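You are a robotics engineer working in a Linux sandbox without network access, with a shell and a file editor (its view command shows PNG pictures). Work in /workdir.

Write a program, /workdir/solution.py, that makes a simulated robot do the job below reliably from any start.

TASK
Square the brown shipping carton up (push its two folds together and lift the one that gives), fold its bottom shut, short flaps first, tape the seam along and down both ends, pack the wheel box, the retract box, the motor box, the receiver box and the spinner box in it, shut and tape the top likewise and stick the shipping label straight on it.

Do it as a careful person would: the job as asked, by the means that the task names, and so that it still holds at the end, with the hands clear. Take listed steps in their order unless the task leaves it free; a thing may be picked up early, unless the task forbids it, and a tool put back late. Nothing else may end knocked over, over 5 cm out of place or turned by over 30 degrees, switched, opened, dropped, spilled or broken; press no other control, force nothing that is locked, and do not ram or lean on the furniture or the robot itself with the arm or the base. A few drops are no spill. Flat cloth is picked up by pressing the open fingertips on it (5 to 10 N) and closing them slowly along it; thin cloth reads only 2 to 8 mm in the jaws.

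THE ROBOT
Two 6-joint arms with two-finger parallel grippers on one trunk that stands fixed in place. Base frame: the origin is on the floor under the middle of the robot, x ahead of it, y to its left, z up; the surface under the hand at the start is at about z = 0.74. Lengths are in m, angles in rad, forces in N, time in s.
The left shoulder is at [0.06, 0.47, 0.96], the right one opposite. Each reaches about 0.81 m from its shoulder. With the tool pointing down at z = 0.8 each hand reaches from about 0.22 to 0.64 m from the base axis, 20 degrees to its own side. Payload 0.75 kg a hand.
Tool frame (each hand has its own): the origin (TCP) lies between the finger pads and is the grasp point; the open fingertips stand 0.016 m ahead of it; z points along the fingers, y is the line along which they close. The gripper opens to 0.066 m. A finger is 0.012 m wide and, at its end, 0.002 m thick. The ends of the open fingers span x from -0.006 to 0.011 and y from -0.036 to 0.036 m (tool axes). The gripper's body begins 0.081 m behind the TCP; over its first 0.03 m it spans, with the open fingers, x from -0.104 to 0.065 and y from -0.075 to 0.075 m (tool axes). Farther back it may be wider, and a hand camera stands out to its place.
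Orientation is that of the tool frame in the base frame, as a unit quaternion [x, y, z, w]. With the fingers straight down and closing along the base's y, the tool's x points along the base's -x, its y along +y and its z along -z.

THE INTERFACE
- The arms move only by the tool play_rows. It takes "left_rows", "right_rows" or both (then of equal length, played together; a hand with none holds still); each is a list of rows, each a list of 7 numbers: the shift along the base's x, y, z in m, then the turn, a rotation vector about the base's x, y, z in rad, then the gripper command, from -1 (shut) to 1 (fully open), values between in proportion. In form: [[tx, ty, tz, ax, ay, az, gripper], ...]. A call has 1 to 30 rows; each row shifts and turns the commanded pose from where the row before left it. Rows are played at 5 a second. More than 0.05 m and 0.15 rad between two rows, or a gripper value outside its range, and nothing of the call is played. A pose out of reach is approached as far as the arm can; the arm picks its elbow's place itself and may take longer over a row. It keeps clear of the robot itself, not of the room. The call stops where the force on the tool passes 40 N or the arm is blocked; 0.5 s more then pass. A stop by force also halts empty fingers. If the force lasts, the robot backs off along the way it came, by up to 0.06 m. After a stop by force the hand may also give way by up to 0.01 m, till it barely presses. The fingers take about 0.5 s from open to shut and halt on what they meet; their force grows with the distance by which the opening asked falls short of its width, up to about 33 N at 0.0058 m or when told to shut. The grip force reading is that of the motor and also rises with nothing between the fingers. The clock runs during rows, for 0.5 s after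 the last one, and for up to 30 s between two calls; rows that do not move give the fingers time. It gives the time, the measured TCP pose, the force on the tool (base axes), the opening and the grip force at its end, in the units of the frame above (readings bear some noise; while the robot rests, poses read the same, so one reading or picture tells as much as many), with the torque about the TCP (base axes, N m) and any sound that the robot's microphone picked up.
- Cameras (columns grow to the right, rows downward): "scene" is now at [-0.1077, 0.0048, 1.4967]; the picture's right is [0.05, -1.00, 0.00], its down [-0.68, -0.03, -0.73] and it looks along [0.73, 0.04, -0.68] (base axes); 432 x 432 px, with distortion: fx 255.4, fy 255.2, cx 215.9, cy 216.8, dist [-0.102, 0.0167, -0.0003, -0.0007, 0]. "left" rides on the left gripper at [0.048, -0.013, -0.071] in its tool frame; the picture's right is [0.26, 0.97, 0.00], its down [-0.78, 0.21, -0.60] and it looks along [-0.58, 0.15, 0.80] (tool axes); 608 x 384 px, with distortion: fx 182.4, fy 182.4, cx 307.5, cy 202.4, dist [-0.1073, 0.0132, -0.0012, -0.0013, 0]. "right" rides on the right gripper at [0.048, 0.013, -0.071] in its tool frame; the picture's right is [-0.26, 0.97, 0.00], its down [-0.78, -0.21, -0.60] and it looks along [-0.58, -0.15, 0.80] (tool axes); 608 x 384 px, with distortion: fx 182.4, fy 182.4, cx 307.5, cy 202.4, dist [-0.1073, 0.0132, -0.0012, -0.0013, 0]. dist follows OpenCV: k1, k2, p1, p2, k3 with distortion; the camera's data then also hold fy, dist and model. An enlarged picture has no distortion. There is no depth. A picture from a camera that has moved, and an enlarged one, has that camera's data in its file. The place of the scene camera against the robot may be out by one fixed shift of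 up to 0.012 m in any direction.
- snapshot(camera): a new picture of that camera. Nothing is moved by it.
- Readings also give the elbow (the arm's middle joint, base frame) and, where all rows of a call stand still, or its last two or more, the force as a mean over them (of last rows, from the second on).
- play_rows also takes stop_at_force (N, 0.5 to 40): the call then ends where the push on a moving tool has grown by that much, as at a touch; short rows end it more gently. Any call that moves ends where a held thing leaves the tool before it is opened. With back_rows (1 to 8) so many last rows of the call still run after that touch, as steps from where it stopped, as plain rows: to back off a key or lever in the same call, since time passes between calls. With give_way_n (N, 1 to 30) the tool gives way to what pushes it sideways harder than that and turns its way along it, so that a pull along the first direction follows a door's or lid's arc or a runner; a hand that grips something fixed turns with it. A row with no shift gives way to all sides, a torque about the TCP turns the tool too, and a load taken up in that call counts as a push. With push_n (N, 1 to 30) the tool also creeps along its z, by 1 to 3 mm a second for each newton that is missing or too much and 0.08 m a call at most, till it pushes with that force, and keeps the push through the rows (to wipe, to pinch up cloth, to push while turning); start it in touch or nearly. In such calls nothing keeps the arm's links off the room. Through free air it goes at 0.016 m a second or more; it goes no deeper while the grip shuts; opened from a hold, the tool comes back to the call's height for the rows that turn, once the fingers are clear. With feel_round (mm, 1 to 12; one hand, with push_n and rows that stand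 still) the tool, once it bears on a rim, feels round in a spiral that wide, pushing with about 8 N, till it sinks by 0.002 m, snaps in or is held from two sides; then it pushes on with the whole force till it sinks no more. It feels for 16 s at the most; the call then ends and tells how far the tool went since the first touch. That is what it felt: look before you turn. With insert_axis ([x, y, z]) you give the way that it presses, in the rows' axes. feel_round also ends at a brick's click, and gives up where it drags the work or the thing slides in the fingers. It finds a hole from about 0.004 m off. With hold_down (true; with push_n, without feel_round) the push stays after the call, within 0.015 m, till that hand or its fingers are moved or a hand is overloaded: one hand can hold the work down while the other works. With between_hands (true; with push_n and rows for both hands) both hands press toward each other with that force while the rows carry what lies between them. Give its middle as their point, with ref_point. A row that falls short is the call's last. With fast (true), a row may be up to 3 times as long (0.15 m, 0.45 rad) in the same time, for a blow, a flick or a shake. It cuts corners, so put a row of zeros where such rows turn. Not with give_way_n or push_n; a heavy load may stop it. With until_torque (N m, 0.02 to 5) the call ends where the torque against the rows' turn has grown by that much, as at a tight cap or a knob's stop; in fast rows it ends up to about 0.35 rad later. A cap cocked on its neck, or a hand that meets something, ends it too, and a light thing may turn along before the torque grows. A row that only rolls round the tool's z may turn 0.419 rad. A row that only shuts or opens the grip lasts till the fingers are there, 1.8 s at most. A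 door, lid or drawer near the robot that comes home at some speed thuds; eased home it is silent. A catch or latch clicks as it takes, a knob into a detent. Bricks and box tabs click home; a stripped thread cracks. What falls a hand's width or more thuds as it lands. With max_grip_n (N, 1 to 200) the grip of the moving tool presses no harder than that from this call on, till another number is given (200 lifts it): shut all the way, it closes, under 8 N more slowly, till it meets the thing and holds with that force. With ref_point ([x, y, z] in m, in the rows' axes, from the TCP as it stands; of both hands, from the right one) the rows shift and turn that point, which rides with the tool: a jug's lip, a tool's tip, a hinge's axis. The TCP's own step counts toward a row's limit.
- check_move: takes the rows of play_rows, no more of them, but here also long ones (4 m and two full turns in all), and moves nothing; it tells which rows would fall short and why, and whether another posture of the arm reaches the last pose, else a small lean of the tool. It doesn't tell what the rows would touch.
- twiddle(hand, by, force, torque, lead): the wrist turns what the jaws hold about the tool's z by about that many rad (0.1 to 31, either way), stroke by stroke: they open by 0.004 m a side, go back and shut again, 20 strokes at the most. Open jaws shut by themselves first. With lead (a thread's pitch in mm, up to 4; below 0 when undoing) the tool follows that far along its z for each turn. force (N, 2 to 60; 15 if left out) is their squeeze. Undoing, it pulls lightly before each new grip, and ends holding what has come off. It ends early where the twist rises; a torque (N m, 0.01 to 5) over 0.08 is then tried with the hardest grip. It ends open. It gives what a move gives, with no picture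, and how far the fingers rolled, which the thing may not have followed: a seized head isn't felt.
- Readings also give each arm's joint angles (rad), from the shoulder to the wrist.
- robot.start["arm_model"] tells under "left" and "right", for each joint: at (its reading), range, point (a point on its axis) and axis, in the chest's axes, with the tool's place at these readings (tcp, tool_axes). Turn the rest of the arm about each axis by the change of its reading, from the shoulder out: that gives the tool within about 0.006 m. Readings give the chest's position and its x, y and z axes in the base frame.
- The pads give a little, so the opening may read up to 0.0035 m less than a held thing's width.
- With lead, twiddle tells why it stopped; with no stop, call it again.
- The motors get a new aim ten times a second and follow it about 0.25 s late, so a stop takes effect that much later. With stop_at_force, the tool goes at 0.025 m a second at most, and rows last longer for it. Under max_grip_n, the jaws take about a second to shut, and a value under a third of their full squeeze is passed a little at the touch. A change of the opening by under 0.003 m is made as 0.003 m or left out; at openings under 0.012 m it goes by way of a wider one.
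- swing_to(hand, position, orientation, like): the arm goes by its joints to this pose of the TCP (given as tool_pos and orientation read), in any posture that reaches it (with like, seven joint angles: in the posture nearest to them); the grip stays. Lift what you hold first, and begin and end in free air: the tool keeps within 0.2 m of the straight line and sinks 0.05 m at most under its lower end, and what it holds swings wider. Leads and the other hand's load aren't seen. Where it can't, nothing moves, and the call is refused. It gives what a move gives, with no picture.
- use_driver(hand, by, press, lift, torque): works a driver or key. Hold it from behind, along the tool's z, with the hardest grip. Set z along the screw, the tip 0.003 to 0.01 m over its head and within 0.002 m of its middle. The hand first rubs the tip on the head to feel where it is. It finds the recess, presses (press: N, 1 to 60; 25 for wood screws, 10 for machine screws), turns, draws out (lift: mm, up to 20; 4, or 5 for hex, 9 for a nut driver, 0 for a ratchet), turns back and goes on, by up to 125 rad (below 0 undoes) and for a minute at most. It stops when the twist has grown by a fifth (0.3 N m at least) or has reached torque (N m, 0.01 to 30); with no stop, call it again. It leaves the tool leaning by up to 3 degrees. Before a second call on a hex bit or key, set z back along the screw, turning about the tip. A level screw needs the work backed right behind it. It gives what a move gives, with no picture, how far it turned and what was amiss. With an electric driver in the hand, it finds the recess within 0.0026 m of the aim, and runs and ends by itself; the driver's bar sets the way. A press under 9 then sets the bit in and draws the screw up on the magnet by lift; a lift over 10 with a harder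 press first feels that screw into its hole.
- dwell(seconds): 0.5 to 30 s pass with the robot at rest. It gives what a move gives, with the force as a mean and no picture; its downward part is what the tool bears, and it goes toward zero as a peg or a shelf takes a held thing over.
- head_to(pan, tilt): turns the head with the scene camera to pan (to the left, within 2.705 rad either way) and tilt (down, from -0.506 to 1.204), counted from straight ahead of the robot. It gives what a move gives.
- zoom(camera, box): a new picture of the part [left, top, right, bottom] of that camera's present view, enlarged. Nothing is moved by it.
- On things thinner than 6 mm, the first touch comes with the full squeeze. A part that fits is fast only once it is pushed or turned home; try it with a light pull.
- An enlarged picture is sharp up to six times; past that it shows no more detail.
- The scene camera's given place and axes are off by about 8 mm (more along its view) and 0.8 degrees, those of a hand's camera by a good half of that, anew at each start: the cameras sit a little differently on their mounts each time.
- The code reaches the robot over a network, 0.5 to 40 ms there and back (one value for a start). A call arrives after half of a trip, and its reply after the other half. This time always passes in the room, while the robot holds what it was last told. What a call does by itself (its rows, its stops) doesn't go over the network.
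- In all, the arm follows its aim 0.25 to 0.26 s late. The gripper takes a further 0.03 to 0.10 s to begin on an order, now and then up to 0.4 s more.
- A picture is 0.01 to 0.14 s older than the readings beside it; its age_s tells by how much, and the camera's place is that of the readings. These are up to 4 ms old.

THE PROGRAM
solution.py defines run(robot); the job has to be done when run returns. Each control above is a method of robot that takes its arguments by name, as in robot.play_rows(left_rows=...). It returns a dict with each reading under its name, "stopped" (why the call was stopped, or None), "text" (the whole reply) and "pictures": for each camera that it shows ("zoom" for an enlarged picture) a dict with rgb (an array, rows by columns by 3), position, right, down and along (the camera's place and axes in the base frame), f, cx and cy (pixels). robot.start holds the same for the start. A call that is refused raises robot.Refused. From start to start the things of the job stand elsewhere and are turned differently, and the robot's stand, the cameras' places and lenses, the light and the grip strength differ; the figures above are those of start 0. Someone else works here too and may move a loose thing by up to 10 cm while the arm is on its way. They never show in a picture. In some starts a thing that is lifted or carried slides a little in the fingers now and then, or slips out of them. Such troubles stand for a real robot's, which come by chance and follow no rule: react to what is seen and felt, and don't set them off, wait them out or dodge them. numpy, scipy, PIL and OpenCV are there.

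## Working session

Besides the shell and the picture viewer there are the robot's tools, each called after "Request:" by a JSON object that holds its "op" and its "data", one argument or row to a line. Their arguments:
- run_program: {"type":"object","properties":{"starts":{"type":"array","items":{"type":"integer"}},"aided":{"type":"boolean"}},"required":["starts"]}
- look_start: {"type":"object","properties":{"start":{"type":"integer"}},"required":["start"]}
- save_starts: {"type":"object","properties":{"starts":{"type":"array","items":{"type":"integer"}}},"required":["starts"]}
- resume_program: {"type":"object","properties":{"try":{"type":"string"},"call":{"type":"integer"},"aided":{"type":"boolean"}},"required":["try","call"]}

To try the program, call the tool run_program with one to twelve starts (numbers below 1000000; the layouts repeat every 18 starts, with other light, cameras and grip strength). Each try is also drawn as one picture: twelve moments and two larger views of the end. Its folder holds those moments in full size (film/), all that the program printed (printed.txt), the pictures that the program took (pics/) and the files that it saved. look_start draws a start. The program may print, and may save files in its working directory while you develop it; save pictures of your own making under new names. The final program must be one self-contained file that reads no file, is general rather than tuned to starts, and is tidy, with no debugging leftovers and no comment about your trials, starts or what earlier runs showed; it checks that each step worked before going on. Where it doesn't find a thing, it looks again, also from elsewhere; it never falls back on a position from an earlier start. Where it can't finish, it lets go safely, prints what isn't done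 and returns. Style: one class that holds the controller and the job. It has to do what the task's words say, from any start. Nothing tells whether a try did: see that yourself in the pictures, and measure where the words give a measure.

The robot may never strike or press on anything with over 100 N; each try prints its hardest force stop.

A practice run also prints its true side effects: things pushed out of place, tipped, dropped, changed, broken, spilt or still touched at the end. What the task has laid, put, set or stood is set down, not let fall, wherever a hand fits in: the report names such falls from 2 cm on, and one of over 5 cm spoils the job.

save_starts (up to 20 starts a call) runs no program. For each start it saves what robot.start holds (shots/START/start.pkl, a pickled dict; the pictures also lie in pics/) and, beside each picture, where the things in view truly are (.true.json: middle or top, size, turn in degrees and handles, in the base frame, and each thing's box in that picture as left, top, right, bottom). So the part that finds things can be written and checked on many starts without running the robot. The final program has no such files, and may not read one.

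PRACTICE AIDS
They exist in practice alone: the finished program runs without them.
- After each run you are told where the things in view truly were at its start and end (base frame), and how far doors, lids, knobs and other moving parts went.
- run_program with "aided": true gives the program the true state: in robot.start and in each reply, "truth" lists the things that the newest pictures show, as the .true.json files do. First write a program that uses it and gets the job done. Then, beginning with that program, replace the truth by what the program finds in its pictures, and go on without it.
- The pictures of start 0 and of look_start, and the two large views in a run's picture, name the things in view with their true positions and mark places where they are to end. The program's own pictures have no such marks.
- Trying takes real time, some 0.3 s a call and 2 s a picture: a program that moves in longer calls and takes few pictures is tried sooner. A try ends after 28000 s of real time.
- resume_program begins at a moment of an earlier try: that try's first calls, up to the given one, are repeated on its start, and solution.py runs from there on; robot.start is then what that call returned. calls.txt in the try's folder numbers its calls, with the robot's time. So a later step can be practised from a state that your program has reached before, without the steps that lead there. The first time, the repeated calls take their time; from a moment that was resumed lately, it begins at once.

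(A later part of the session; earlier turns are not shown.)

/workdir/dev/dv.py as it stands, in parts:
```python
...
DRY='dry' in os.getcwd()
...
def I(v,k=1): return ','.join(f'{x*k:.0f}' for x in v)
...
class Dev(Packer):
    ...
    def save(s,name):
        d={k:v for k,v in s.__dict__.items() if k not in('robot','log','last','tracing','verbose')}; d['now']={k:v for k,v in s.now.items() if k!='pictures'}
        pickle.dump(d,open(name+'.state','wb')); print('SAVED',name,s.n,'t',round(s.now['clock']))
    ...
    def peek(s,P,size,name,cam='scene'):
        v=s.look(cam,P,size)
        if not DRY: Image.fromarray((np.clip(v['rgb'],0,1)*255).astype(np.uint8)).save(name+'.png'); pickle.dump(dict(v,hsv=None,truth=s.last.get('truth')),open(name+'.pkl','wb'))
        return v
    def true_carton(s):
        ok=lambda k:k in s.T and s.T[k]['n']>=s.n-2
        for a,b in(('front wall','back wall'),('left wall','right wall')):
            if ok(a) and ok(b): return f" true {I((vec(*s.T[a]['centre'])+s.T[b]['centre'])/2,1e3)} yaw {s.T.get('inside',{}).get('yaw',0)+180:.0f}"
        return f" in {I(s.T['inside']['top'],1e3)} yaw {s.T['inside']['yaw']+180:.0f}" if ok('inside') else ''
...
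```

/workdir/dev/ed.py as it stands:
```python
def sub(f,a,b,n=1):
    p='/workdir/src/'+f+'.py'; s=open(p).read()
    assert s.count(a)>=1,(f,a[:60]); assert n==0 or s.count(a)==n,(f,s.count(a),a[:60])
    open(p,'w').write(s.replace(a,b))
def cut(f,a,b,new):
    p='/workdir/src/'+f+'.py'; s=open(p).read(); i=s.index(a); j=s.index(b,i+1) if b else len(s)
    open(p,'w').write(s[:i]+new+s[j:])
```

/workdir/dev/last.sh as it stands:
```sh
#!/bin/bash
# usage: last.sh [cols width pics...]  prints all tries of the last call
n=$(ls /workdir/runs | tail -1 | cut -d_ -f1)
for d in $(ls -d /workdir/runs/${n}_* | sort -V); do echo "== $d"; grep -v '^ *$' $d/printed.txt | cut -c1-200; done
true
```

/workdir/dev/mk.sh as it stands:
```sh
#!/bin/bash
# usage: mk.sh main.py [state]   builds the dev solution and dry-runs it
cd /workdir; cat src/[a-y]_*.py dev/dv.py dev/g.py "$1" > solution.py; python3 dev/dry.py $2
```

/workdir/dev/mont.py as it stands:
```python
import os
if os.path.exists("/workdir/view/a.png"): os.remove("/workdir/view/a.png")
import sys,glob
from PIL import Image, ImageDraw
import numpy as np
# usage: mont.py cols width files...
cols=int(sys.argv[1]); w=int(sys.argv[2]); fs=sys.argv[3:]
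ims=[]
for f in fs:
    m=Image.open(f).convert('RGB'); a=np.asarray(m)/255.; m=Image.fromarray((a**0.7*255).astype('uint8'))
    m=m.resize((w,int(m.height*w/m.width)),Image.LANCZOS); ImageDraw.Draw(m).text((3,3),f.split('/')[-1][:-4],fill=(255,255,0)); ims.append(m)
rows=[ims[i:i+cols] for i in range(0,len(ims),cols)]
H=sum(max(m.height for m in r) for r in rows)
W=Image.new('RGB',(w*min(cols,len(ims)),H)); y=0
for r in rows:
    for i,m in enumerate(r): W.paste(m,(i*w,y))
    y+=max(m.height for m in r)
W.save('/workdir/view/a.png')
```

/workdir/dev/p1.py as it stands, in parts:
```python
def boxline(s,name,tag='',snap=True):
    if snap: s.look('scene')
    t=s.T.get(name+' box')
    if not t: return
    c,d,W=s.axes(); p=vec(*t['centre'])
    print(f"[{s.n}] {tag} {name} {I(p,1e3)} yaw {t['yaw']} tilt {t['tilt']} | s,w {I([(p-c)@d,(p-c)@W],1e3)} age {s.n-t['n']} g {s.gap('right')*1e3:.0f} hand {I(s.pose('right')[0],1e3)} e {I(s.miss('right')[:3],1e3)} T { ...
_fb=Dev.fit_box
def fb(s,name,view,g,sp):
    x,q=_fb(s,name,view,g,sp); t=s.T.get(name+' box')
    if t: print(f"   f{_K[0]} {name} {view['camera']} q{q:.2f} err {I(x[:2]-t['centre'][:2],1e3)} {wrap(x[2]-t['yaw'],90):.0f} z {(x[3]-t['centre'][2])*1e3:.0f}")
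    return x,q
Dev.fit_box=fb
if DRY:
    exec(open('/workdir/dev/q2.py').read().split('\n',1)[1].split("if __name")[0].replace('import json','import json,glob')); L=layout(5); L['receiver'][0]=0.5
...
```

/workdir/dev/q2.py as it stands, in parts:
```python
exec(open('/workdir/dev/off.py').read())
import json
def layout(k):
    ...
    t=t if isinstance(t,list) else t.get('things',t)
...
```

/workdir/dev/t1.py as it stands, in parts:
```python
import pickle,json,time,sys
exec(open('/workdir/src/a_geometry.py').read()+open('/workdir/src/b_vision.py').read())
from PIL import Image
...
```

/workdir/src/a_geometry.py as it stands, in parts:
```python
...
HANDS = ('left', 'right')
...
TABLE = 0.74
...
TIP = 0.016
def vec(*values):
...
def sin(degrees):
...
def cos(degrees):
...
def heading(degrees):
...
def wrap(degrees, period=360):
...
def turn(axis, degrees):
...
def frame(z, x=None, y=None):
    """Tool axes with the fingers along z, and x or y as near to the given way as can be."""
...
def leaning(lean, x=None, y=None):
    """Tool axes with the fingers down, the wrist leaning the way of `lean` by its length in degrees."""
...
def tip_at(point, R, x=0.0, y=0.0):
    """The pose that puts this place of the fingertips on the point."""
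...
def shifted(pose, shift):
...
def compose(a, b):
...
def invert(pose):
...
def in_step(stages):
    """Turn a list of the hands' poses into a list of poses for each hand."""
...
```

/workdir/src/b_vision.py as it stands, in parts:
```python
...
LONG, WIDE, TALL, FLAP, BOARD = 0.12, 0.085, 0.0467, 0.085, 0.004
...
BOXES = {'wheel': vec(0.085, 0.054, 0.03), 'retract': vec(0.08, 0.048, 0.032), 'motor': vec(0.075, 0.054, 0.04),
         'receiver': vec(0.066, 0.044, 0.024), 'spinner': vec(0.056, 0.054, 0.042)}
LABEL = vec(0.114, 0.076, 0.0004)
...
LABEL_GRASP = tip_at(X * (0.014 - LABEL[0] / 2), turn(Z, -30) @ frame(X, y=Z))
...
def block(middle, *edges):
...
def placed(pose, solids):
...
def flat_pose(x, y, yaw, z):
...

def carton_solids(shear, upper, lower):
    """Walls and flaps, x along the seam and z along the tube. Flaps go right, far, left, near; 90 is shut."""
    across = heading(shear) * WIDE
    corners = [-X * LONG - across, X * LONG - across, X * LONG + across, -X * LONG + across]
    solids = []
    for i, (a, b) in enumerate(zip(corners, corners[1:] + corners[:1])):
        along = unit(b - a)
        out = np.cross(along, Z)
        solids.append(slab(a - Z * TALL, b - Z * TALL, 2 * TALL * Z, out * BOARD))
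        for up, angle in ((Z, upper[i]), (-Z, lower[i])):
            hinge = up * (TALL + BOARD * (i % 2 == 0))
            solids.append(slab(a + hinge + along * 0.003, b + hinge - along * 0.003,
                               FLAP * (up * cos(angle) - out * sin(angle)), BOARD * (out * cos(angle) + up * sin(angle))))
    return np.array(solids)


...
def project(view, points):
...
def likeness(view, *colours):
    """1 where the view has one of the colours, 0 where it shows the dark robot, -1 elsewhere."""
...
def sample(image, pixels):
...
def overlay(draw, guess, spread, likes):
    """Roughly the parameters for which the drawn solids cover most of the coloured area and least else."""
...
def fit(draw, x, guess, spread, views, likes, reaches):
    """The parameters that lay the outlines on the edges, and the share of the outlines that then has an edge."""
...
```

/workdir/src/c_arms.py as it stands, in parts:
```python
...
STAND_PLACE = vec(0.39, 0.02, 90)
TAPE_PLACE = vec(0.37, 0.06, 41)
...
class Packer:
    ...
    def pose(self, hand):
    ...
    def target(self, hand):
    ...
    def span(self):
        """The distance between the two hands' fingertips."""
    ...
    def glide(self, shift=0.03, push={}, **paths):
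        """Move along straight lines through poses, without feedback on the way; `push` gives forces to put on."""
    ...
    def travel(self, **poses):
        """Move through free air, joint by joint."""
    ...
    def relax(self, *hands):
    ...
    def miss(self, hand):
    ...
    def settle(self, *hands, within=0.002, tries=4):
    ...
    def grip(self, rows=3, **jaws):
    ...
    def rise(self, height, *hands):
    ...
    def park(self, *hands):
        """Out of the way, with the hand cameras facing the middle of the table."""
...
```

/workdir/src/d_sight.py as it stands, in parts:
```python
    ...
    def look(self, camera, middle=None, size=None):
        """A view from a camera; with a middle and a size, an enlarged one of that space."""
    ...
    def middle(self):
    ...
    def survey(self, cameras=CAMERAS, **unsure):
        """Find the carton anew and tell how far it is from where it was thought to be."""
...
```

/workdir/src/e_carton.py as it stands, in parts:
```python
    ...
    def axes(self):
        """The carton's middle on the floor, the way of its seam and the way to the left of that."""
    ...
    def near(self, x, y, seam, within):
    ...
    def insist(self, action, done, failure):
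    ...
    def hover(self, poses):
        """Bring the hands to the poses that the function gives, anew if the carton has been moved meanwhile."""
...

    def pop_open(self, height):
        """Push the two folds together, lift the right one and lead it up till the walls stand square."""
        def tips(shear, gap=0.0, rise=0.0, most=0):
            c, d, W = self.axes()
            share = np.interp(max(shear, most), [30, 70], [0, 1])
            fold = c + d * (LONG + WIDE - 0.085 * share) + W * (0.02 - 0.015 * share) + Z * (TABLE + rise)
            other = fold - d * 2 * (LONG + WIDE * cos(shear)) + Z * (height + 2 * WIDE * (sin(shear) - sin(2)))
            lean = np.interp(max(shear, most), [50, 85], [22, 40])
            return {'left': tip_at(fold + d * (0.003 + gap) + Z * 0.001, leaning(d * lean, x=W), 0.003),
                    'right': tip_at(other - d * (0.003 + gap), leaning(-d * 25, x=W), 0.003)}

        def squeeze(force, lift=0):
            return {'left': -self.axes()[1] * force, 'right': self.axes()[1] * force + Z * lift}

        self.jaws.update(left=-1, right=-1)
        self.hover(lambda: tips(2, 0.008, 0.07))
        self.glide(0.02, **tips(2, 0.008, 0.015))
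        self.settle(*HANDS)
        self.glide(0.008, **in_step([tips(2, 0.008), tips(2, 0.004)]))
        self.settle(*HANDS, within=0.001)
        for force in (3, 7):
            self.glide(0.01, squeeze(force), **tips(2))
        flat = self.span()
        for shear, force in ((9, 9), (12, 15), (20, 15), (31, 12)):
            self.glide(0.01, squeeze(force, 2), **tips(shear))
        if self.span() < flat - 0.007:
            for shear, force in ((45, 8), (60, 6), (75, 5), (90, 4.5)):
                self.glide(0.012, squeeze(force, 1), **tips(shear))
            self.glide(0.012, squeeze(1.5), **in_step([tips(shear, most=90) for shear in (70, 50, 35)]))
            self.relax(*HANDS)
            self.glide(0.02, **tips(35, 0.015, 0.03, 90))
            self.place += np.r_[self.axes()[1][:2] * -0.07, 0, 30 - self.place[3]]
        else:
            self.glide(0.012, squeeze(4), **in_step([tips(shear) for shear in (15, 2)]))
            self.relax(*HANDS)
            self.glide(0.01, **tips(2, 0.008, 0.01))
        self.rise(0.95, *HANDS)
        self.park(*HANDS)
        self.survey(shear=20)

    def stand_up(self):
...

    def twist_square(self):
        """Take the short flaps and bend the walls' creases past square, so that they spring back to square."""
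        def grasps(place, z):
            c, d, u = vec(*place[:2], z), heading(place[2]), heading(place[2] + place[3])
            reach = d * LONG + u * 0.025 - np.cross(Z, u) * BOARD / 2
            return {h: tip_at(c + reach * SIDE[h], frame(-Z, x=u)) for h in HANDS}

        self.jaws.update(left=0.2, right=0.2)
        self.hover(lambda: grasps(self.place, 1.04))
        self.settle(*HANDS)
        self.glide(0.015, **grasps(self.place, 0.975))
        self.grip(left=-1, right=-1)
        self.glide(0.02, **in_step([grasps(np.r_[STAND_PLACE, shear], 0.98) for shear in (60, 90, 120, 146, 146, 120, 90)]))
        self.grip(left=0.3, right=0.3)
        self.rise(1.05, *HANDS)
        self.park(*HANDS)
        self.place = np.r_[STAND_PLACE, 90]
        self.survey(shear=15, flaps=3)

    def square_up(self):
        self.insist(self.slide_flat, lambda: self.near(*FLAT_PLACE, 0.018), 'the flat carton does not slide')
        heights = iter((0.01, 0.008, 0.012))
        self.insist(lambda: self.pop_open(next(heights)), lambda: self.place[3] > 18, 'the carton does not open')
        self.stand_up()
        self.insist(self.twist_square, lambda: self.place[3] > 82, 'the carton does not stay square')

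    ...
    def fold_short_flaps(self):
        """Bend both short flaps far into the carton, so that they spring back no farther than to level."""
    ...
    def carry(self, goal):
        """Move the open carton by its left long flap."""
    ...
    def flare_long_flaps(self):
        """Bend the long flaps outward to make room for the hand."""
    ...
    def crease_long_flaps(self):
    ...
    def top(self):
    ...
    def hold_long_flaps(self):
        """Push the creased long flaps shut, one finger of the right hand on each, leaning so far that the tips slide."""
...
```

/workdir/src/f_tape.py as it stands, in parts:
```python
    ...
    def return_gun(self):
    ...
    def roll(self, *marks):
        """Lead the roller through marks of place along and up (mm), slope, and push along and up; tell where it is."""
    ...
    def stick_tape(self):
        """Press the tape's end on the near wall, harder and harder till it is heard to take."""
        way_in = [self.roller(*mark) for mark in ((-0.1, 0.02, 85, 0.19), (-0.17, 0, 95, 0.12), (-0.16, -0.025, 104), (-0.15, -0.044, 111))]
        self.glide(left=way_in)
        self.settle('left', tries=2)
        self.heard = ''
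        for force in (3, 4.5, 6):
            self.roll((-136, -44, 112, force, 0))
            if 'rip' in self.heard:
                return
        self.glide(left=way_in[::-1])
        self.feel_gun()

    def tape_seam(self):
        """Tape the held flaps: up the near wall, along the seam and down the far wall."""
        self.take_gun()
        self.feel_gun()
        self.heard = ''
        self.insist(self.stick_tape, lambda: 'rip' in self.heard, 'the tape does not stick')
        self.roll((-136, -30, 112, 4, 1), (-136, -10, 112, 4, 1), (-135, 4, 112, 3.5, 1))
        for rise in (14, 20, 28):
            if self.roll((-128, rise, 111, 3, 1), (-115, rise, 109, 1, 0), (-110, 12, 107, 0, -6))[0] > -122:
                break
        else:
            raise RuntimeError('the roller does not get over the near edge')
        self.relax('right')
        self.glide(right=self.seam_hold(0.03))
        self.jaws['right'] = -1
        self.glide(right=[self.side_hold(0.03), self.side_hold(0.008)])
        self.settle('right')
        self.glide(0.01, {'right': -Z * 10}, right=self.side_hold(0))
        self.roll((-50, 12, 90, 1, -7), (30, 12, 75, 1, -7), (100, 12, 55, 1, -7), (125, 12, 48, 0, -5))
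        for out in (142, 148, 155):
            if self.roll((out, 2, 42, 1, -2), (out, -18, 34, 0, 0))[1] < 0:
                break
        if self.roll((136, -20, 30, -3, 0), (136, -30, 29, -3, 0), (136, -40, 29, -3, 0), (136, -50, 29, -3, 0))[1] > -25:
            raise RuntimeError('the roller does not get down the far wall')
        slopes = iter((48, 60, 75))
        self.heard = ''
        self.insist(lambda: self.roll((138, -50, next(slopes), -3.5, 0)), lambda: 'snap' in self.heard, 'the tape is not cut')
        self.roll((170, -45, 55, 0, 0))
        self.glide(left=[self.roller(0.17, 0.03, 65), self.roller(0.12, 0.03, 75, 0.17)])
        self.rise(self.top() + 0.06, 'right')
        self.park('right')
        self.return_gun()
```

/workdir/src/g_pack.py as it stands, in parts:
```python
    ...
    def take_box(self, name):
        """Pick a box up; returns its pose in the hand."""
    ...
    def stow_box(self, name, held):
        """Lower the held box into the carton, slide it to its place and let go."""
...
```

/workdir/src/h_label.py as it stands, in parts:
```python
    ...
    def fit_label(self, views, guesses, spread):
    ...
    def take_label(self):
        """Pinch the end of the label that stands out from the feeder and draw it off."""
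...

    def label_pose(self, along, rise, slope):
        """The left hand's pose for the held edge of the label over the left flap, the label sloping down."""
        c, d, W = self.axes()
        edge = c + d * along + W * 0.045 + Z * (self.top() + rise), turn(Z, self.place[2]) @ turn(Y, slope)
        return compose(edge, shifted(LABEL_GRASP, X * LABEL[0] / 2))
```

```bash
cd /workdir; dev/last.sh | cut -c1-170 | sed 's/kbf=8. fbf=8. lbf=9. //' | head -50;  r=$(ls -d runs/* | tail -1); python3 dev/mont.py 3 450 $(ls $r/{taped,l0,l2,l1,l3,l4}.png 2>/dev/null)
```

```text
== /workdir/runs/068_start5
  <714 play_rows> heard: rip
[715] -136,-44,112,3,0 | s -138 w 1 z -37 phi 110 tau 0.9 yaw -0.8 err -4,2,3 g 22
[717] -136,-30,112,4,1 | s -138 w 4 z -36 phi 109 tau 1.1 yaw -1.3 err -10,-3,-1 g 22
[719] -136,-10,112,4,1 | s -138 w 3 z -23 phi 108 tau -0.0 yaw 0.8 err -11,-6,-2 g 22
[721] -135,4,112,4,1 | s -137 w 4 z -7 phi 109 tau 1.1 yaw -1.3 err -10,-4,-1 g 22
[723] -128,14,111,3,1 | s -130 w -3 z 7 phi 107 tau 1.2 yaw 1.1 err -13,-5,-2 g 22
[725] -115,14,109,1,0 | s -132 w -1 z 5 phi 105 tau 1.0 yaw 2.2 err -11,-6,-1 g 22
  <726 play_rows> heard: rip
[727] -110,12,107,0,-6 | s -138 w 8 z -11 phi 103 tau 1.2 yaw -0.2 err -2,-7,5 g 22
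  <728 play_rows> heard: rip
[729] -128,20,111,3,1 | s -110 w -0 z 18 phi 111 tau 1.9 yaw -1.1 err -3,-6,1 g 22
[731] -115,20,109,1,0 | s -113 w -3 z 12 phi 109 tau 1.9 yaw 0.1 err -1,-6,4 g 22
[733] -110,12,107,0,-6 | s -113 w -3 z 12 phi 108 tau 3.3 yaw 0.0 err 7,-8,8 g 22
  <741 play_rows> heard: rip, rip
[742] -50,12,90,1,-7 | s -44 w 5 z 12 phi 92 tau 2.2 yaw -5.0 err 10,-5,7 g 22
  <743 play_rows> heard: rip, rip, rip
[744] 30,12,75,1,-7 | s 20 w 6 z 12 phi 73 tau -0.1 yaw -1.6 err 3,-5,6 g 22
  <745 play_rows> heard: rip, rip
[746] 100,12,55,1,-7 | s 94 w 3 z 11 phi 53 tau -1.1 yaw -1.9 err 2,-4,7 g 22
[748] 125,12,48,0,-5 | s 113 w 3 z 11 phi 45 tau -1.9 yaw -1.9 err 3,-3,7 g 22
[750] 142,2,42,1,-2 | s 141 w 0 z 1 phi 41 tau -1.0 yaw -2.2 err 6,-4,5 g 22
[752] 142,-18,34,0,0 | s 133 w 2 z -11 phi 32 tau -2.1 yaw -1.9 err 7,-3,4 g 22
  <753 play_rows> heard: rip
[754] 136,-20,30,-3,0 | s 134 w 4 z -27 phi 33 tau -2.0 yaw -0.6 err 18,-3,-12 g 23
[756] 136,-30,29,-3,0 | s 133 w 1 z -33 phi 32 tau -2.9 yaw -1.7 err 17,-2,-11 g 23
  <757 play_rows> heard: rip
[758] 136,-40,29,-3,0 | s 133 w 2 z -48 phi 32 tau -3.0 yaw -2.1 err 18,-3,-13 g 23
[760] 136,-50,29,-3,0 | s 132 w 4 z -56 phi 32 tau -2.9 yaw -1.8 err 17,-3,-11 g 23
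  <761 play_rows> heard: snap, rip, snap
[762] 138,-50,48,-4,0 | s 134 w 7 z -60 phi 51 tau -1.9 yaw -1.2 err 23,-2,-8 g 23
[764] 170,-45,55,0,0 | s 172 w 3 z -55 phi 58 tau -2.1 yaw -2.6 err 23,-1,-5 g 23
   [778] f4 see3 q0.86 366,60,37,90 u 90,90,87,90: kbf=87 ktf=90 fbf=87 ftf=90 lbf=90 ltf=90 lw=89 rbf=90 rtf=90
SAVED taped 778 t 812
[792] label | l p 347,477,1006 e -2,-3,6 r 0,2,-1 g 0
SAVED label 792 t 835
[798]  label s,w,z 13,41,76 yaw 1 tilt 31 size [0.076, 0.114, 0.0] ft [0.899, 0.951] age 0 e 1,-0,-1
SAVED over 798 t 846
```

View /workdir/view/a.png

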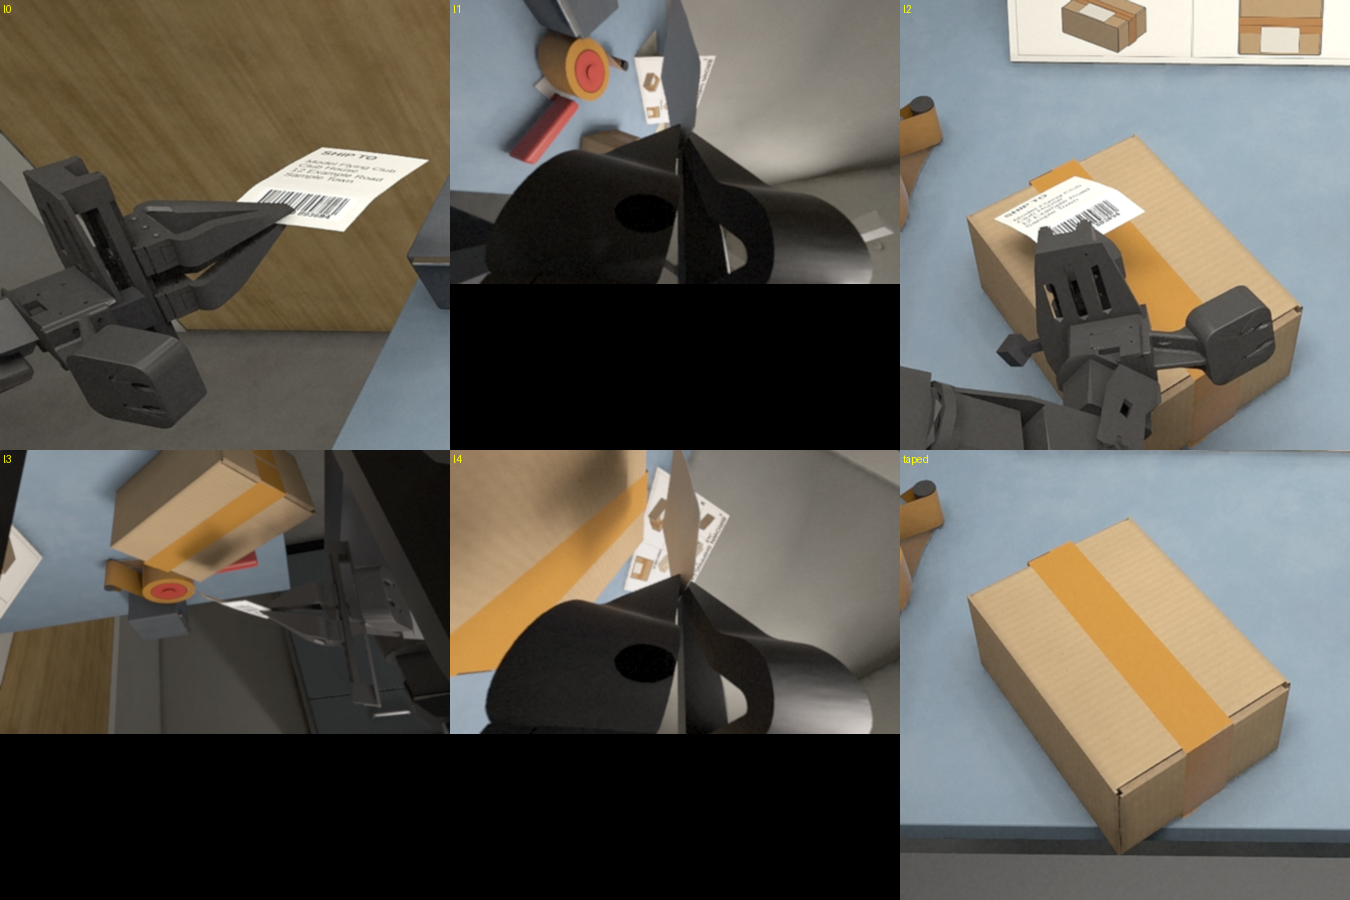

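```bash
cd /workdir; python3 - <<'E'
exec(open('/workdir/dev/ed.py').read())
sub('f_tape',"for rise in (14, 20, 28):","for rise in (21, 27, 34):")
cut('f_tape',"        slopes = iter","        self.roll((170","""        self.heard = ''
        for slope in range(35, 80, 5):
            if 'snap' not in self.heard:
                self.roll((137, -50, slope, -3, 0))
        if 'snap' not in self.heard:
            raise RuntimeError('the tape is not cut')
""")
cut('h_label','    def label_pose',None,'''    def label_pose(self, arc, slope, rise=0.0, back=0.0):
        """The left hand's pose for the label, taut and `arc` degrees up from its far edge's place on the left flap."""
        c, d, W = self.axes()
        free = LABEL[0] - 0.015
        tip = c + d * (LABEL[0] / 2 - free * cos(arc) - back) + W * 0.044 + Z * (self.top() + free * sin(arc) + rise)
        return tip_at(tip, turn(Z, self.place[2]) @ turn(Y, slope) @ LABEL_GRASP[1])
''')
E
cat >> dev/p1.py <<'E'
if DRY: Dev.find_label=lambda s:flat_pose(0.52,0.465,0,0.815)
def labline(s,tag=''):
    s.look('scene'); t=s.T.get('shipping label'); c,d,W=s.axes()
    if t: p=vec(*t['centre'])-c; print(f"[{s.n}] {tag} label s,w,z {I([p@d,p@W,p[2]-s.top()],1e3)} yaw {wrap(t['yaw']+90-s.place[2],180):.0f} tilt {t['tilt']} ft {t.get('foot_top_z')} age {s.n-t['n']} e {I(s.miss('left')[:3],1e3)} F {I(s.now['left_contact_force'])}")
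E
cat dev/p1.py - > dev/m7.py <<'E'
def main(robot,S):
    s=Dev(robot,'068_start5/over'); S.append(s)
    P=s.middle()+Z*0.06+s.axes()[2]*0.04
    def see(n): labline(s,n); s.peek(P,0.2,'a'+n); s.peek(P,0.2,'b'+n,'right')
    s.glide(0.015,left=s.label_pose(33,22,0.02)); s.settle('left'); see('0')
    s.glide(0.006,left=s.label_pose(33,22)); see('1')
    s.glide(0.006,left=[s.label_pose(22,32),s.label_pose(12,42)]); see('2')
    s.glide(0.006,left=s.label_pose(2,42)); s.settle('left',tries=1); see('3'); s.save('down')
    s.jaws['left']=-0.6; s.glide(0.006,left=[s.label_pose(2,42,0.004,-0.004)]*4); see('4')
    s.glide(0.005,left=s.label_pose(2,42,0.004,0.035)); see('5')
    s.rise(0.95,'left'); s.park('left'); see('6'); s.save('laid')
E
dev/mk.sh dev/m7.py 068_start5/over
```

```text
dry ok 832
```

Request:
{"op": "resume_program", "data": {
  "try": "068_start5",
  "call": 798,
  "aided": true
}}

```text
start 5: the program ran to its end; ended at 862 s after 30 calls; force stops 0; side effects: none; picture: runs/069_start5/film.png
truly, at the start (base frame, m): wheel box middle [0.549, -0.226, 0.755], turned 5.0 degrees; brown shipping carton inside top [0.39, 0.105, 0.828], turned -90.0 degrees; retract box middle [0.455, -0.412, 0.756], turned -5.0 degrees; motor box middle [0.296, -0.28, 0.76], turned 18.0 degrees; receiver box middle [0.636, -0.187, 0.752], turned 76.0 degrees; spinner box middle [0.356, -0.363, 0.761], turned -173.0 degrees; shipping label middle [0.52, 0.465, 0.815], turned -90.0 degrees; brown shipping carton left wall middle [0.435, 0.14, 0.749], turned to 2.0 degrees (shut 90.0, open 0.0); brown shipping carton left bottom flap middle [0.345, 0.14, 0.749], turned to 0.0 degrees (shut 90.0, open 0.0); brown shipping carton front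 bottom flap middle [0.341, 0.105, 0.742], turned to 0.0 degrees (shut 90.0, open 0.0); brown shipping carton left top flap middle [0.525, 0.14, 0.749], turned to 0.0 degrees (shut 90.0, open 0.0); red tape gun middle [0.454, 0.33, 0.769], turned 0.0 degrees; brown shipping carton back bottom flap middle [0.341, -0.065, 0.752], turned to 0.0 degrees (shut 90.0, open 0.0); brown shipping carton back wall middle [0.435, -0.065, 0.752], turned to 178.0 degrees (shut 90.0, open 0.0); brown shipping carton back top flap middle [0.529, -0.065, 0.752], turned to 0.0 degrees (shut 90.0, open 0.0); label feeder middle [0.546, 0.465, 0.777], turned -90.0 degrees
truly, at the end (base frame, m): brown shipping carton middle [0.425, -0.015, 0.792], turned -139.0 degrees; shipping label middle [0.341, 0.082, 0.85], turned -48.0 degrees; red tape gun middle [0.46, 0.333, 0.769], turned 2.0 degrees; brown shipping carton back top flap middle [0.34, 0.081, 0.848], turned to 90.1 degrees (shut 90.0, open 0.0); brown shipping carton left top flap middle [0.429, 0.1, 0.843], turned to 89.8 degrees (shut 90.0, open 0.0); label feeder middle [0.546, 0.465, 0.777], turned -90.0 degrees; brown shipping carton back wall middle [0.31, 0.115, 0.799], turned to 90.7 degrees (shut 90.0, open 0.0); brown shipping carton left wall middle [0.46, 0.13, 0.796], turned to 89.3 degrees (shut 90.0, open 0.0); brown shipping carton front top flap middle [0.398, 0.016, 0.845], turned to 90.1 degrees (shut 90.0, open 0.0); brown shipping carton right top flap middle [0.309, -0.002, 0.843], turned to 89.9 degrees (shut 90.0, open 0.0); brown shipping carton right wall middle [0.276, -0.029, 0.796], turned to 89.3 degrees (shut 90.0, open 0.0)
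truly, parts that move: brown shipping carton left wall turns from 90 (shut) to 0 (open) degrees: 2 at the start, 2 to 89.5 on the way, 89.3 at the end; brown shipping carton left bottom flap turns from 90 (shut) to 0 (open) degrees: 0 at the start, 0 to 0 on the way, 0 at the end; brown shipping carton front bottom flap turns from 90 (shut) to 0 (open) degrees: 0 at the start, 0 to 0 on the way, 0 at the end; brown shipping carton left top flap turns from 90 (shut) to 0 (open) degrees: 0 at the start, 0 to 90 on the way, 89.8 at the end; brown shipping carton back bottom flap turns from 90 (shut) to 0 (open) degrees: 0 at the start, 0 to 0 on the way, 0 at the end; brown shipping carton back wall turns from 90 (shut) to 0 (open) degrees: 178 at the start, 90.5 to 178 on the way, 90.7 at the end; brown shipping carton back top flap turns from 90 (shut) to 0 (open) degrees: 0 at the start, 0 to 90.3 on the way, 90.1 at the end; brown shipping carton front top flap turns from 90 (shut) to 0 (open) degrees: 90.3 at the start, 90.1 to 90.3 on the way, 90.1 at the end
```

```bash
cd /workdir; dev/last.sh | cut -c1-170 | head -30;  r=$(ls -d runs/* | tail -1); python3 dev/mont.py 4 380 $(ls $r/a[1356].png $r/b[1-6].png 2>/dev/null)
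```

```text
== /workdir/runs/069_start5
[800] 0 label s,w,z 10,40,49 yaw 2 tilt 38 ft [0.865, 0.931] age 0 e -0,-1,-0 F 1,-7,-4
[804] 1 label s,w,z 11,39,31 yaw 1 tilt 35 ft [0.85, 0.911] age 0 e 1,-1,-0 F -1,-1,3
[808] 2 label s,w,z 5,39,15 yaw 1 tilt 5 ft [0.848, 0.881] age 0 e 1,-0,-2 F 2,-8,-5
[813] 3 label s,w,z 1,40,8 yaw 5 tilt 3 ft [0.845, 0.869] age 0 e -1,-3,3 F -3,4,17
SAVED down 815 t 853
[817] 4 label s,w,z -1,41,5 yaw 5 tilt 2 ft [0.845, 0.862] age 0 e -3,-4,-3 F 1,-5,2
[821] 5 label s,w,z -7,41,-2 yaw 5 tilt 2 ft [0.845, 0.848] age 0 e 8,5,-4 F 3,8,7
[826] 6 label s,w,z -6,32,1 yaw 5 tilt 2 ft [0.848, 0.852] age 0 e -1,-3,5 F 7,-2,2
SAVED laid 828 t 862
```

View /workdir/view/a.png

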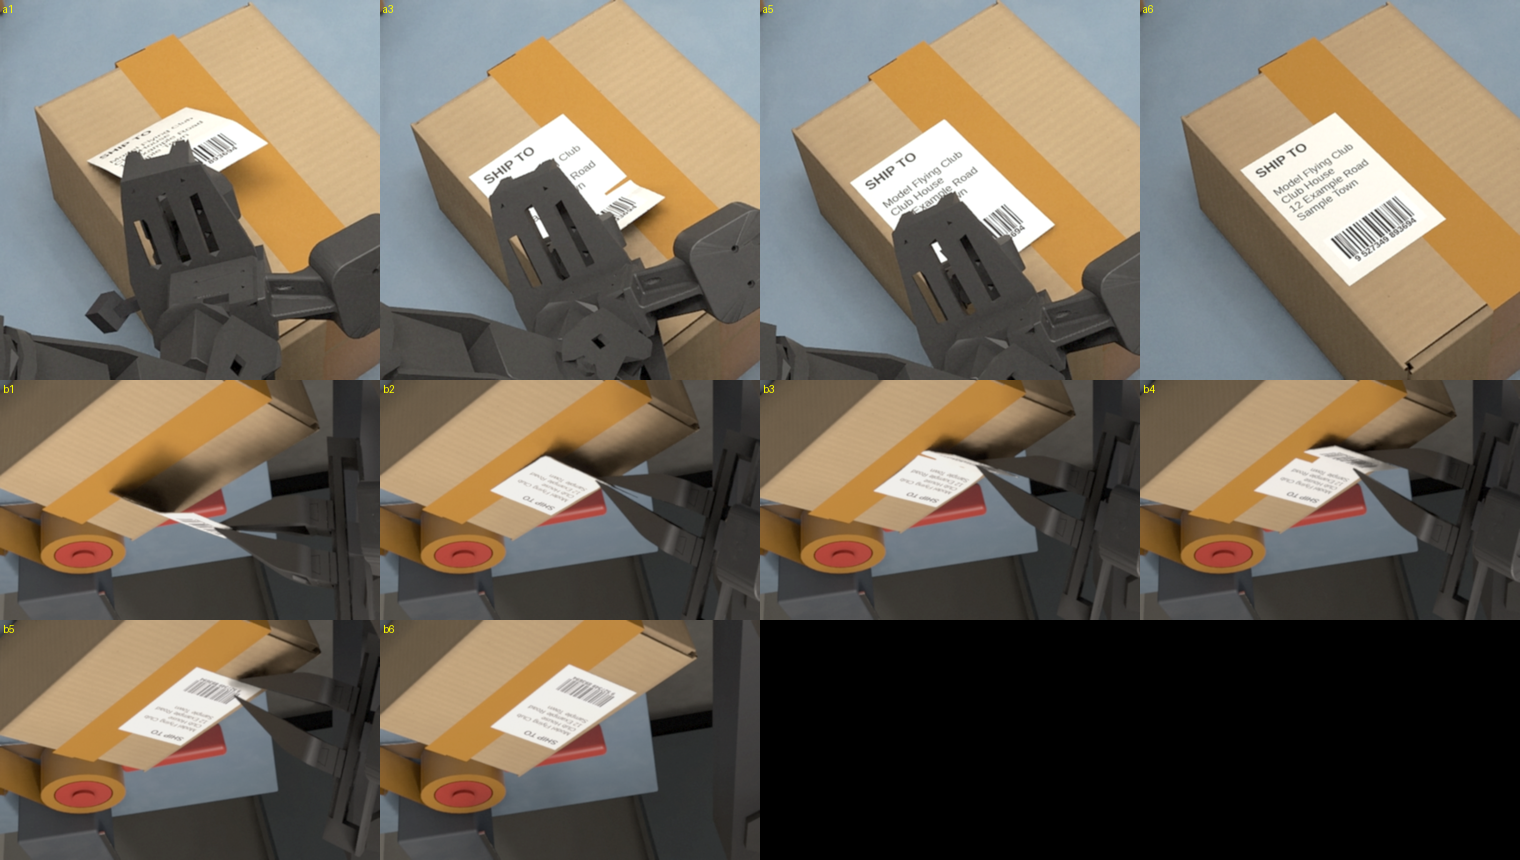

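```bash
cd /workdir; python3 - <<'E'
exec(open('/workdir/dev/ed.py').read())
cut('e_carton','    def pop_open','    def twist_square','''    def pop_open(self, height):
        """Push the two folds together, lift the right one and lead it up till the walls stand square."""
        def tips(shear, gap=0.0, rise=0.0):
            c, d, W = self.axes()
            share = np.interp(shear, [45, 75], [0, 1])
            fold = c + d * (LONG + WIDE - 0.125 * share) + W * (0.02 - 0.015 * share) + Z * (TABLE + rise)
            other = fold - d * 2 * (LONG + WIDE * cos(shear)) + Z * (height + 2 * WIDE * (sin(shear) - sin(2)))
            lean = np.interp(shear, [60, 88], [22, 40])
            return {'left': tip_at(fold + d * (0.003 + gap) + Z * 0.001, leaning(d * lean, x=W), 0.003),
                    'right': tip_at(other - d * (0.003 + gap), leaning(-d * 25, x=W), 0.003)}

        def squeeze(force, lift, *shears):
            d = self.axes()[1]
            self.glide(0.011, {'left': -d * force, 'right': d * force + Z * lift}, **in_step([tips(shear) for shear in shears]))

        self.jaws.update(left=-1, right=-1)
        self.hover(lambda: tips(2, 0.008, 0.07))
        self.glide(0.02, **tips(2, 0.008, 0.015))
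        self.settle(*HANDS)
        self.glide(0.008, **in_step([tips(2, 0.008), tips(2, 0.004)]))
        self.settle(*HANDS, within=0.001)
        squeeze(3, 0, 2)
        squeeze(7, 0, 2)
        flat, shear = self.span(), 2
        if flat > 4 * (LONG + WIDE) / 2 - 0.009:
            for shear, force in ((9, 9), (12, 15), (20, 15), (31, 12)):
                squeeze(force, 2, shear)
            if flat - 0.06 < self.span() < flat - 0.007:
                for shear, force in ((45, 8), (60, 6), (75, 5), (90, 4.5)):
                    squeeze(force, 1, shear)
                squeeze(1.5, 0, 75, 60, 45, 35)
                shear = 35
                self.place += np.r_[self.axes()[1][:2] * 0, 0, 30 - self.place[3]]
            else:
                squeeze(4, 0, 15, 2)
                shear = 2
        self.relax(*HANDS)
        self.glide(0.02, **tips(shear, 0.015, 0.03))
        self.rise(0.95, *HANDS)
        self.park(*HANDS)
        self.survey(shear=20)

    def stand_up(self):
        """Take the lying carton by the flap of its top wall, draw it nearer and tip it up over its far edge."""
        def grasp(depth, rise):
            c, d, W = self.axes()
            edge = c + W * (half - depth) - d * aside + Z * (TABLE + height + rise)
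            return tip_at(edge, turn(d, 40) @ frame(heading(self.place[2] - 65), y=-Z))

        def tipped(angle):
            x, y, seam = self.place[:3] + (STAND_PLACE - X * (half + height / 2) - self.place[:3]) * min(angle / 55, 1)
            d, W, pitch = heading(seam), heading(seam + 90), max(angle, 40)
            foot = vec(x, y, TABLE - 0.004) - W * half - d * aside
            hinge = foot + turn(d, angle) @ (W * (2 * half - FLAP) + Z * height)
            return tip_at(hinge + turn(d, pitch) @ W * (FLAP - 0.022), turn(d, pitch) @ frame(heading(seam - 65), y=-Z))

        half, aside = TALL + BOARD + FLAP, 0.02 * cos(self.place[3])
        self.jaws['right'] = 1
        height = 1.5 * BOARD + 2 * WIDE * sin(self.place[3])
        self.hover(lambda: {'right': grasp(-0.01, 0.1)})
        self.glide(0.02, right=grasp(0.004, 0.015))
        self.settle('right')
        self.glide(0.015, right=grasp(0.028, -0.004))
        self.jaws['right'] = -1
        self.glide(0.008, right=grasp(0.028, 0.028))
        self.glide(0.02, right=[tipped(angle) for angle in (15, 30, 45, 55)])
        self.glide(0.012, right=[tipped(angle) for angle in (65, 75, 85, 93, 90)])
        self.grip(right=0.3)
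        self.rise(TABLE + 2 * half + 0.03, 'right')
        self.park('right')
        self.stance = 'on stilts'
        self.place[:3] = STAND_PLACE
        self.survey(shear=10, flaps=5)

''')
sub('e_carton',"4 * (LONG + WIDE) / 2","2 * (LONG + WIDE)")
sub('e_carton',"                self.place += np.r_[self.axes()[1][:2] * 0, 0, 30 - self.place[3]]\n","                self.place[3] = 30\n")
sub('e_carton',"(0.01, 0.008, 0.012)","(0.006, 0.004, 0.008)")
sub('f_tape',"        self.return_gun()\n","""        self.return_gun()
        self.survey(flaps=15)

    def taped(self):
        \"\"\"Whether the long flaps lie shut with tape over the whole seam.\"\"\"
        c, d, W = self.axes()
        view = self.look('scene', self.middle(), 0.45)
        seam = np.array([c + d * along + W * aside + Z * self.top() for along in np.linspace(-0.11, 0.11, 23) for aside in (-0.005, 0.005)])
        return self.upper[::2].min() > 80 and np.mean(sample(likeness(view, 'tape'), project(view, seam)) > 0) > 0.9

    def seal(self):
        def hold_and_tape():
            self.hold_long_flaps()
            self.tape_seam()

        self.insist(hold_and_tape, self.taped, 'the seam is not taped')
""")
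cut('h_label','    def label_pose',None,'''    def label_pose(self, grasp, arc, slope, rise=0.0, back=0.0):
        """The left hand's pose for the label, taut and `arc` degrees up from its far edge's place on the left flap."""
        c, d, W = self.axes()
        free = LABEL[0] - 0.015
        spot = c + d * (LABEL[0] / 2 - free * cos(arc) - back) + W * 0.043 + Z * (self.top() + free * sin(arc) + rise)
        return compose((spot, turn(Z, self.place[2]) @ turn(Y, slope)), shifted(grasp, X * (free - LABEL[0] / 2)))

    def feel_label(self):
        """The hand's pose on the label, as the scene camera sees it."""
        def pose_of(x):
            pinch = placed(LABEL_GRASP, Z * TIP)
            return compose(invert(LABEL_GRASP), (pinch + vec(*x[:2], 0) - turn(Z, x[2]) @ pinch, turn(Z, x[2])))

        def draw(x):
            return [project(view, placed(compose(hand, pose_of(x)), label_solids(x[3])))]

        hand = self.pose('left')
        view = self.look('scene', placed(hand, Z * 0.05), 0.22)
        likes, guess, spread = [likeness(view, 'label')], vec(0, 0, 0, 16), vec(0.003, 0.003, 4, 3)
        x, quality = fit(draw, overlay(draw, guess, spread, likes)[0], guess, spread, [view], likes, (10, 6, 3))
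        if quality < 0.3:
            raise RuntimeError('the label is not in the hand')
        return invert(pose_of(x))

    def stick_label(self):
        """Lay the label on the carton, far edge first, let go of it and press it down."""
        def tips(along, rise):
            c, d, W = self.axes()
            return tip_at(c + d * along + W * 0.043 + Z * (self.top() + rise), leaning(W * 0 - d * 10, x=d), 0.003)

        self.take_label()
        self.hover(lambda: {'left': self.label_pose(LABEL_GRASP, 33, 22, 0.03)})
        self.settle('left')
        grasp = self.feel_label()
        self.glide(0.006, left=self.label_pose(grasp, 33, 22, 0.015))
        self.settle('left', within=0.0015)
        self.glide(0.006, left=[self.label_pose(grasp, *stage) for stage in ((33, 22), (22, 32), (11, 42, 0, -0.002))])
        self.grip(left=-0.6)
        self.glide(0.005, left=[self.label_pose(grasp, 11, 42, -0.004, back) for back in (0.02, 0.045)])
        self.rise(self.top() + 0.1, 'left')
        self.park('left')
        self.survey()
        self.travel(left=tips(0.04, 0.05))
        for along in (0.042, 0, -0.042):
            self.glide(0.015, left=tips(along, 0.012))
            self.glide(0.008, {'left': -Z * 7}, left=[tips(along, 0)] * 3)
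            self.glide(0.015, left=tips(along, 0.02))
        self.rise(self.top() + 0.1, 'left')
        self.park('left')
        self.survey()
        c, d, W = self.axes()
        guess = np.r_[(c + W * 0.043)[:2], self.place[2], self.top()]
        place, quality = self.fit_label([self.look('scene', self.middle(), 0.35)], [guess], vec(0.01, 0.01, 6, 0.0001))
        if quality < 0.6 or abs(place[2] - self.place[2]) > 6:
            raise RuntimeError('the label does not lie flat and straight')
''')
sub('h_label',"W * 0 - d * 10","-d * 10")
sub('b_vision',"def carton_solids(",'''def label_solids(droop):
    """The label in three parts, hanging from its -x end."""
    parts = [turn(Y, droop * k) @ X * LABEL[0] / 3 for k in (0, 1, 1.3)]
    ends = np.cumsum([-X * LABEL[0] / 2] + parts, axis=0)
    return np.array([block(end + part / 2, part, Y * LABEL[1], Z * LABEL[2]) for end, part in zip(ends, parts)])


def carton_solids(''')
E
cat > src/y_job.py <<'E'

    # The job

    def bring_to_tape_place(self):
        self.insist(lambda: self.carry(TAPE_PLACE), lambda: self.near(*TAPE_PLACE, 0.015), 'the carton is not where it is taped')

    def shut_bottom(self):
        self.fold_short_flaps()
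        self.bring_to_tape_place()
        self.crease_long_flaps()

    def pack(self):
        self.bring_to_tape_place()
        self.flare_long_flaps()
        for name in BOXES:
            self.stow_box(name, self.take_box(name))

    def let_go(self):
        if self.gun:
            self.rise(1.1, 'left')
            self.return_gun()
        self.grip(left=1, right=1)
        self.rise(1.06, *HANDS)

    def work(self):
        job = [('calibrating', self.calibrate), ('squaring the carton up', self.square_up), ('folding the bottom', self.shut_bottom),
               ('taping the bottom', self.seal), ('turning the carton over', self.turn_over), ('packing the boxes', self.pack),
               ('folding the top', self.fold_top), ('taping the top', self.seal), ('sticking the label on', self.stick_label)]
        for i, (_, step) in enumerate(job):
            try:
                step()
            except (RuntimeError, self.robot.Refused) as trouble:
                print(f'Stopped: {trouble}. Not done: {", ".join(name for name, _ in job[i:])}.')
                try:
                    self.let_go()
                except (RuntimeError, self.robot.Refused) as trouble:
                    print(f'The hands are not clear: {trouble}.')
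                return
        print('The carton is packed, taped and labelled.')
E
cat > src/z_run.py <<'E'


def run(robot):
    Packer(robot).work()
E
cat > dev/full.py <<'E'
STEPS=['calibrate','slide_flat','pop_open','stand_up','twist_square','fold_short_flaps','carry','crease_long_flaps','hold_long_flaps','tape_seam','turn_over','flare_long_flaps','stow_box','fold_top','stick_label']
def wrapstep(name):
    f=getattr(Dev,name)
    def g(s,*a,**k):
        r=f(s,*a,**k); s.v['k']=s.v.get('k',0)+1
        if name=='stow_box': boxline(s,a[0],'stowed')
        if name=='stick_label': labline(s,'end')
        if name in('tape_seam','stick_label'): s.peek(s.middle(),0.4,f'{name}{s.v["k"]}')
        s.save(f'{s.v["k"]:02d}{name.split("_")[0]}'); return r
    setattr(Dev,name,g)
for _n in STEPS: wrapstep(_n)
def job(s,first=0,last=9):
    for step in [s.calibrate,s.square_up,s.shut_bottom,s.seal,s.turn_over,s.pack,s.fold_top,s.seal,s.stick_label][first:last]: step()
    print('ALL DONE')
if DRY:
    Dev.span=lambda s:(0.41 if s.jaws['left']<0 and s.target('right')[0][2]<0.8 else 0.39); _i=Dev.insist
    Dev.insist=lambda s,a,d,f:a(); Dev.taped=lambda s:True
    _tw=Dev.pop_open
E
cat dev/p1.py dev/full.py - > dev/m8.py <<'E'
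def main(robot,S):
    s=Dev(robot); S.append(s); job(s)
E
time dev/mk.sh dev/m8.py
```

```text
DRY 142 left q [ 0.62  0.3   2.41 -1.85  0.37 -0.75] [ 0.58  0.19  2.34 -1.03  0.31 -1.62]
DRY 178 left q [ 0.58  0.18  2.34 -0.99  0.32 -1.66] [ 0.62  0.27  2.41 -1.77  0.36 -0.84]
DRY 401 left q [ 0.62  0.3   2.41 -1.85  0.37 -0.75] [ 0.58  0.19  2.34 -1.03  0.31 -1.62]
DRY 437 left q [ 0.58  0.18  2.34 -0.99  0.32 -1.66] [ 0.62  0.27  2.41 -1.77  0.36 -0.84]
dry ok 484
real	0m19.671s
user	0m19.256s
sys	0m0.643s
```

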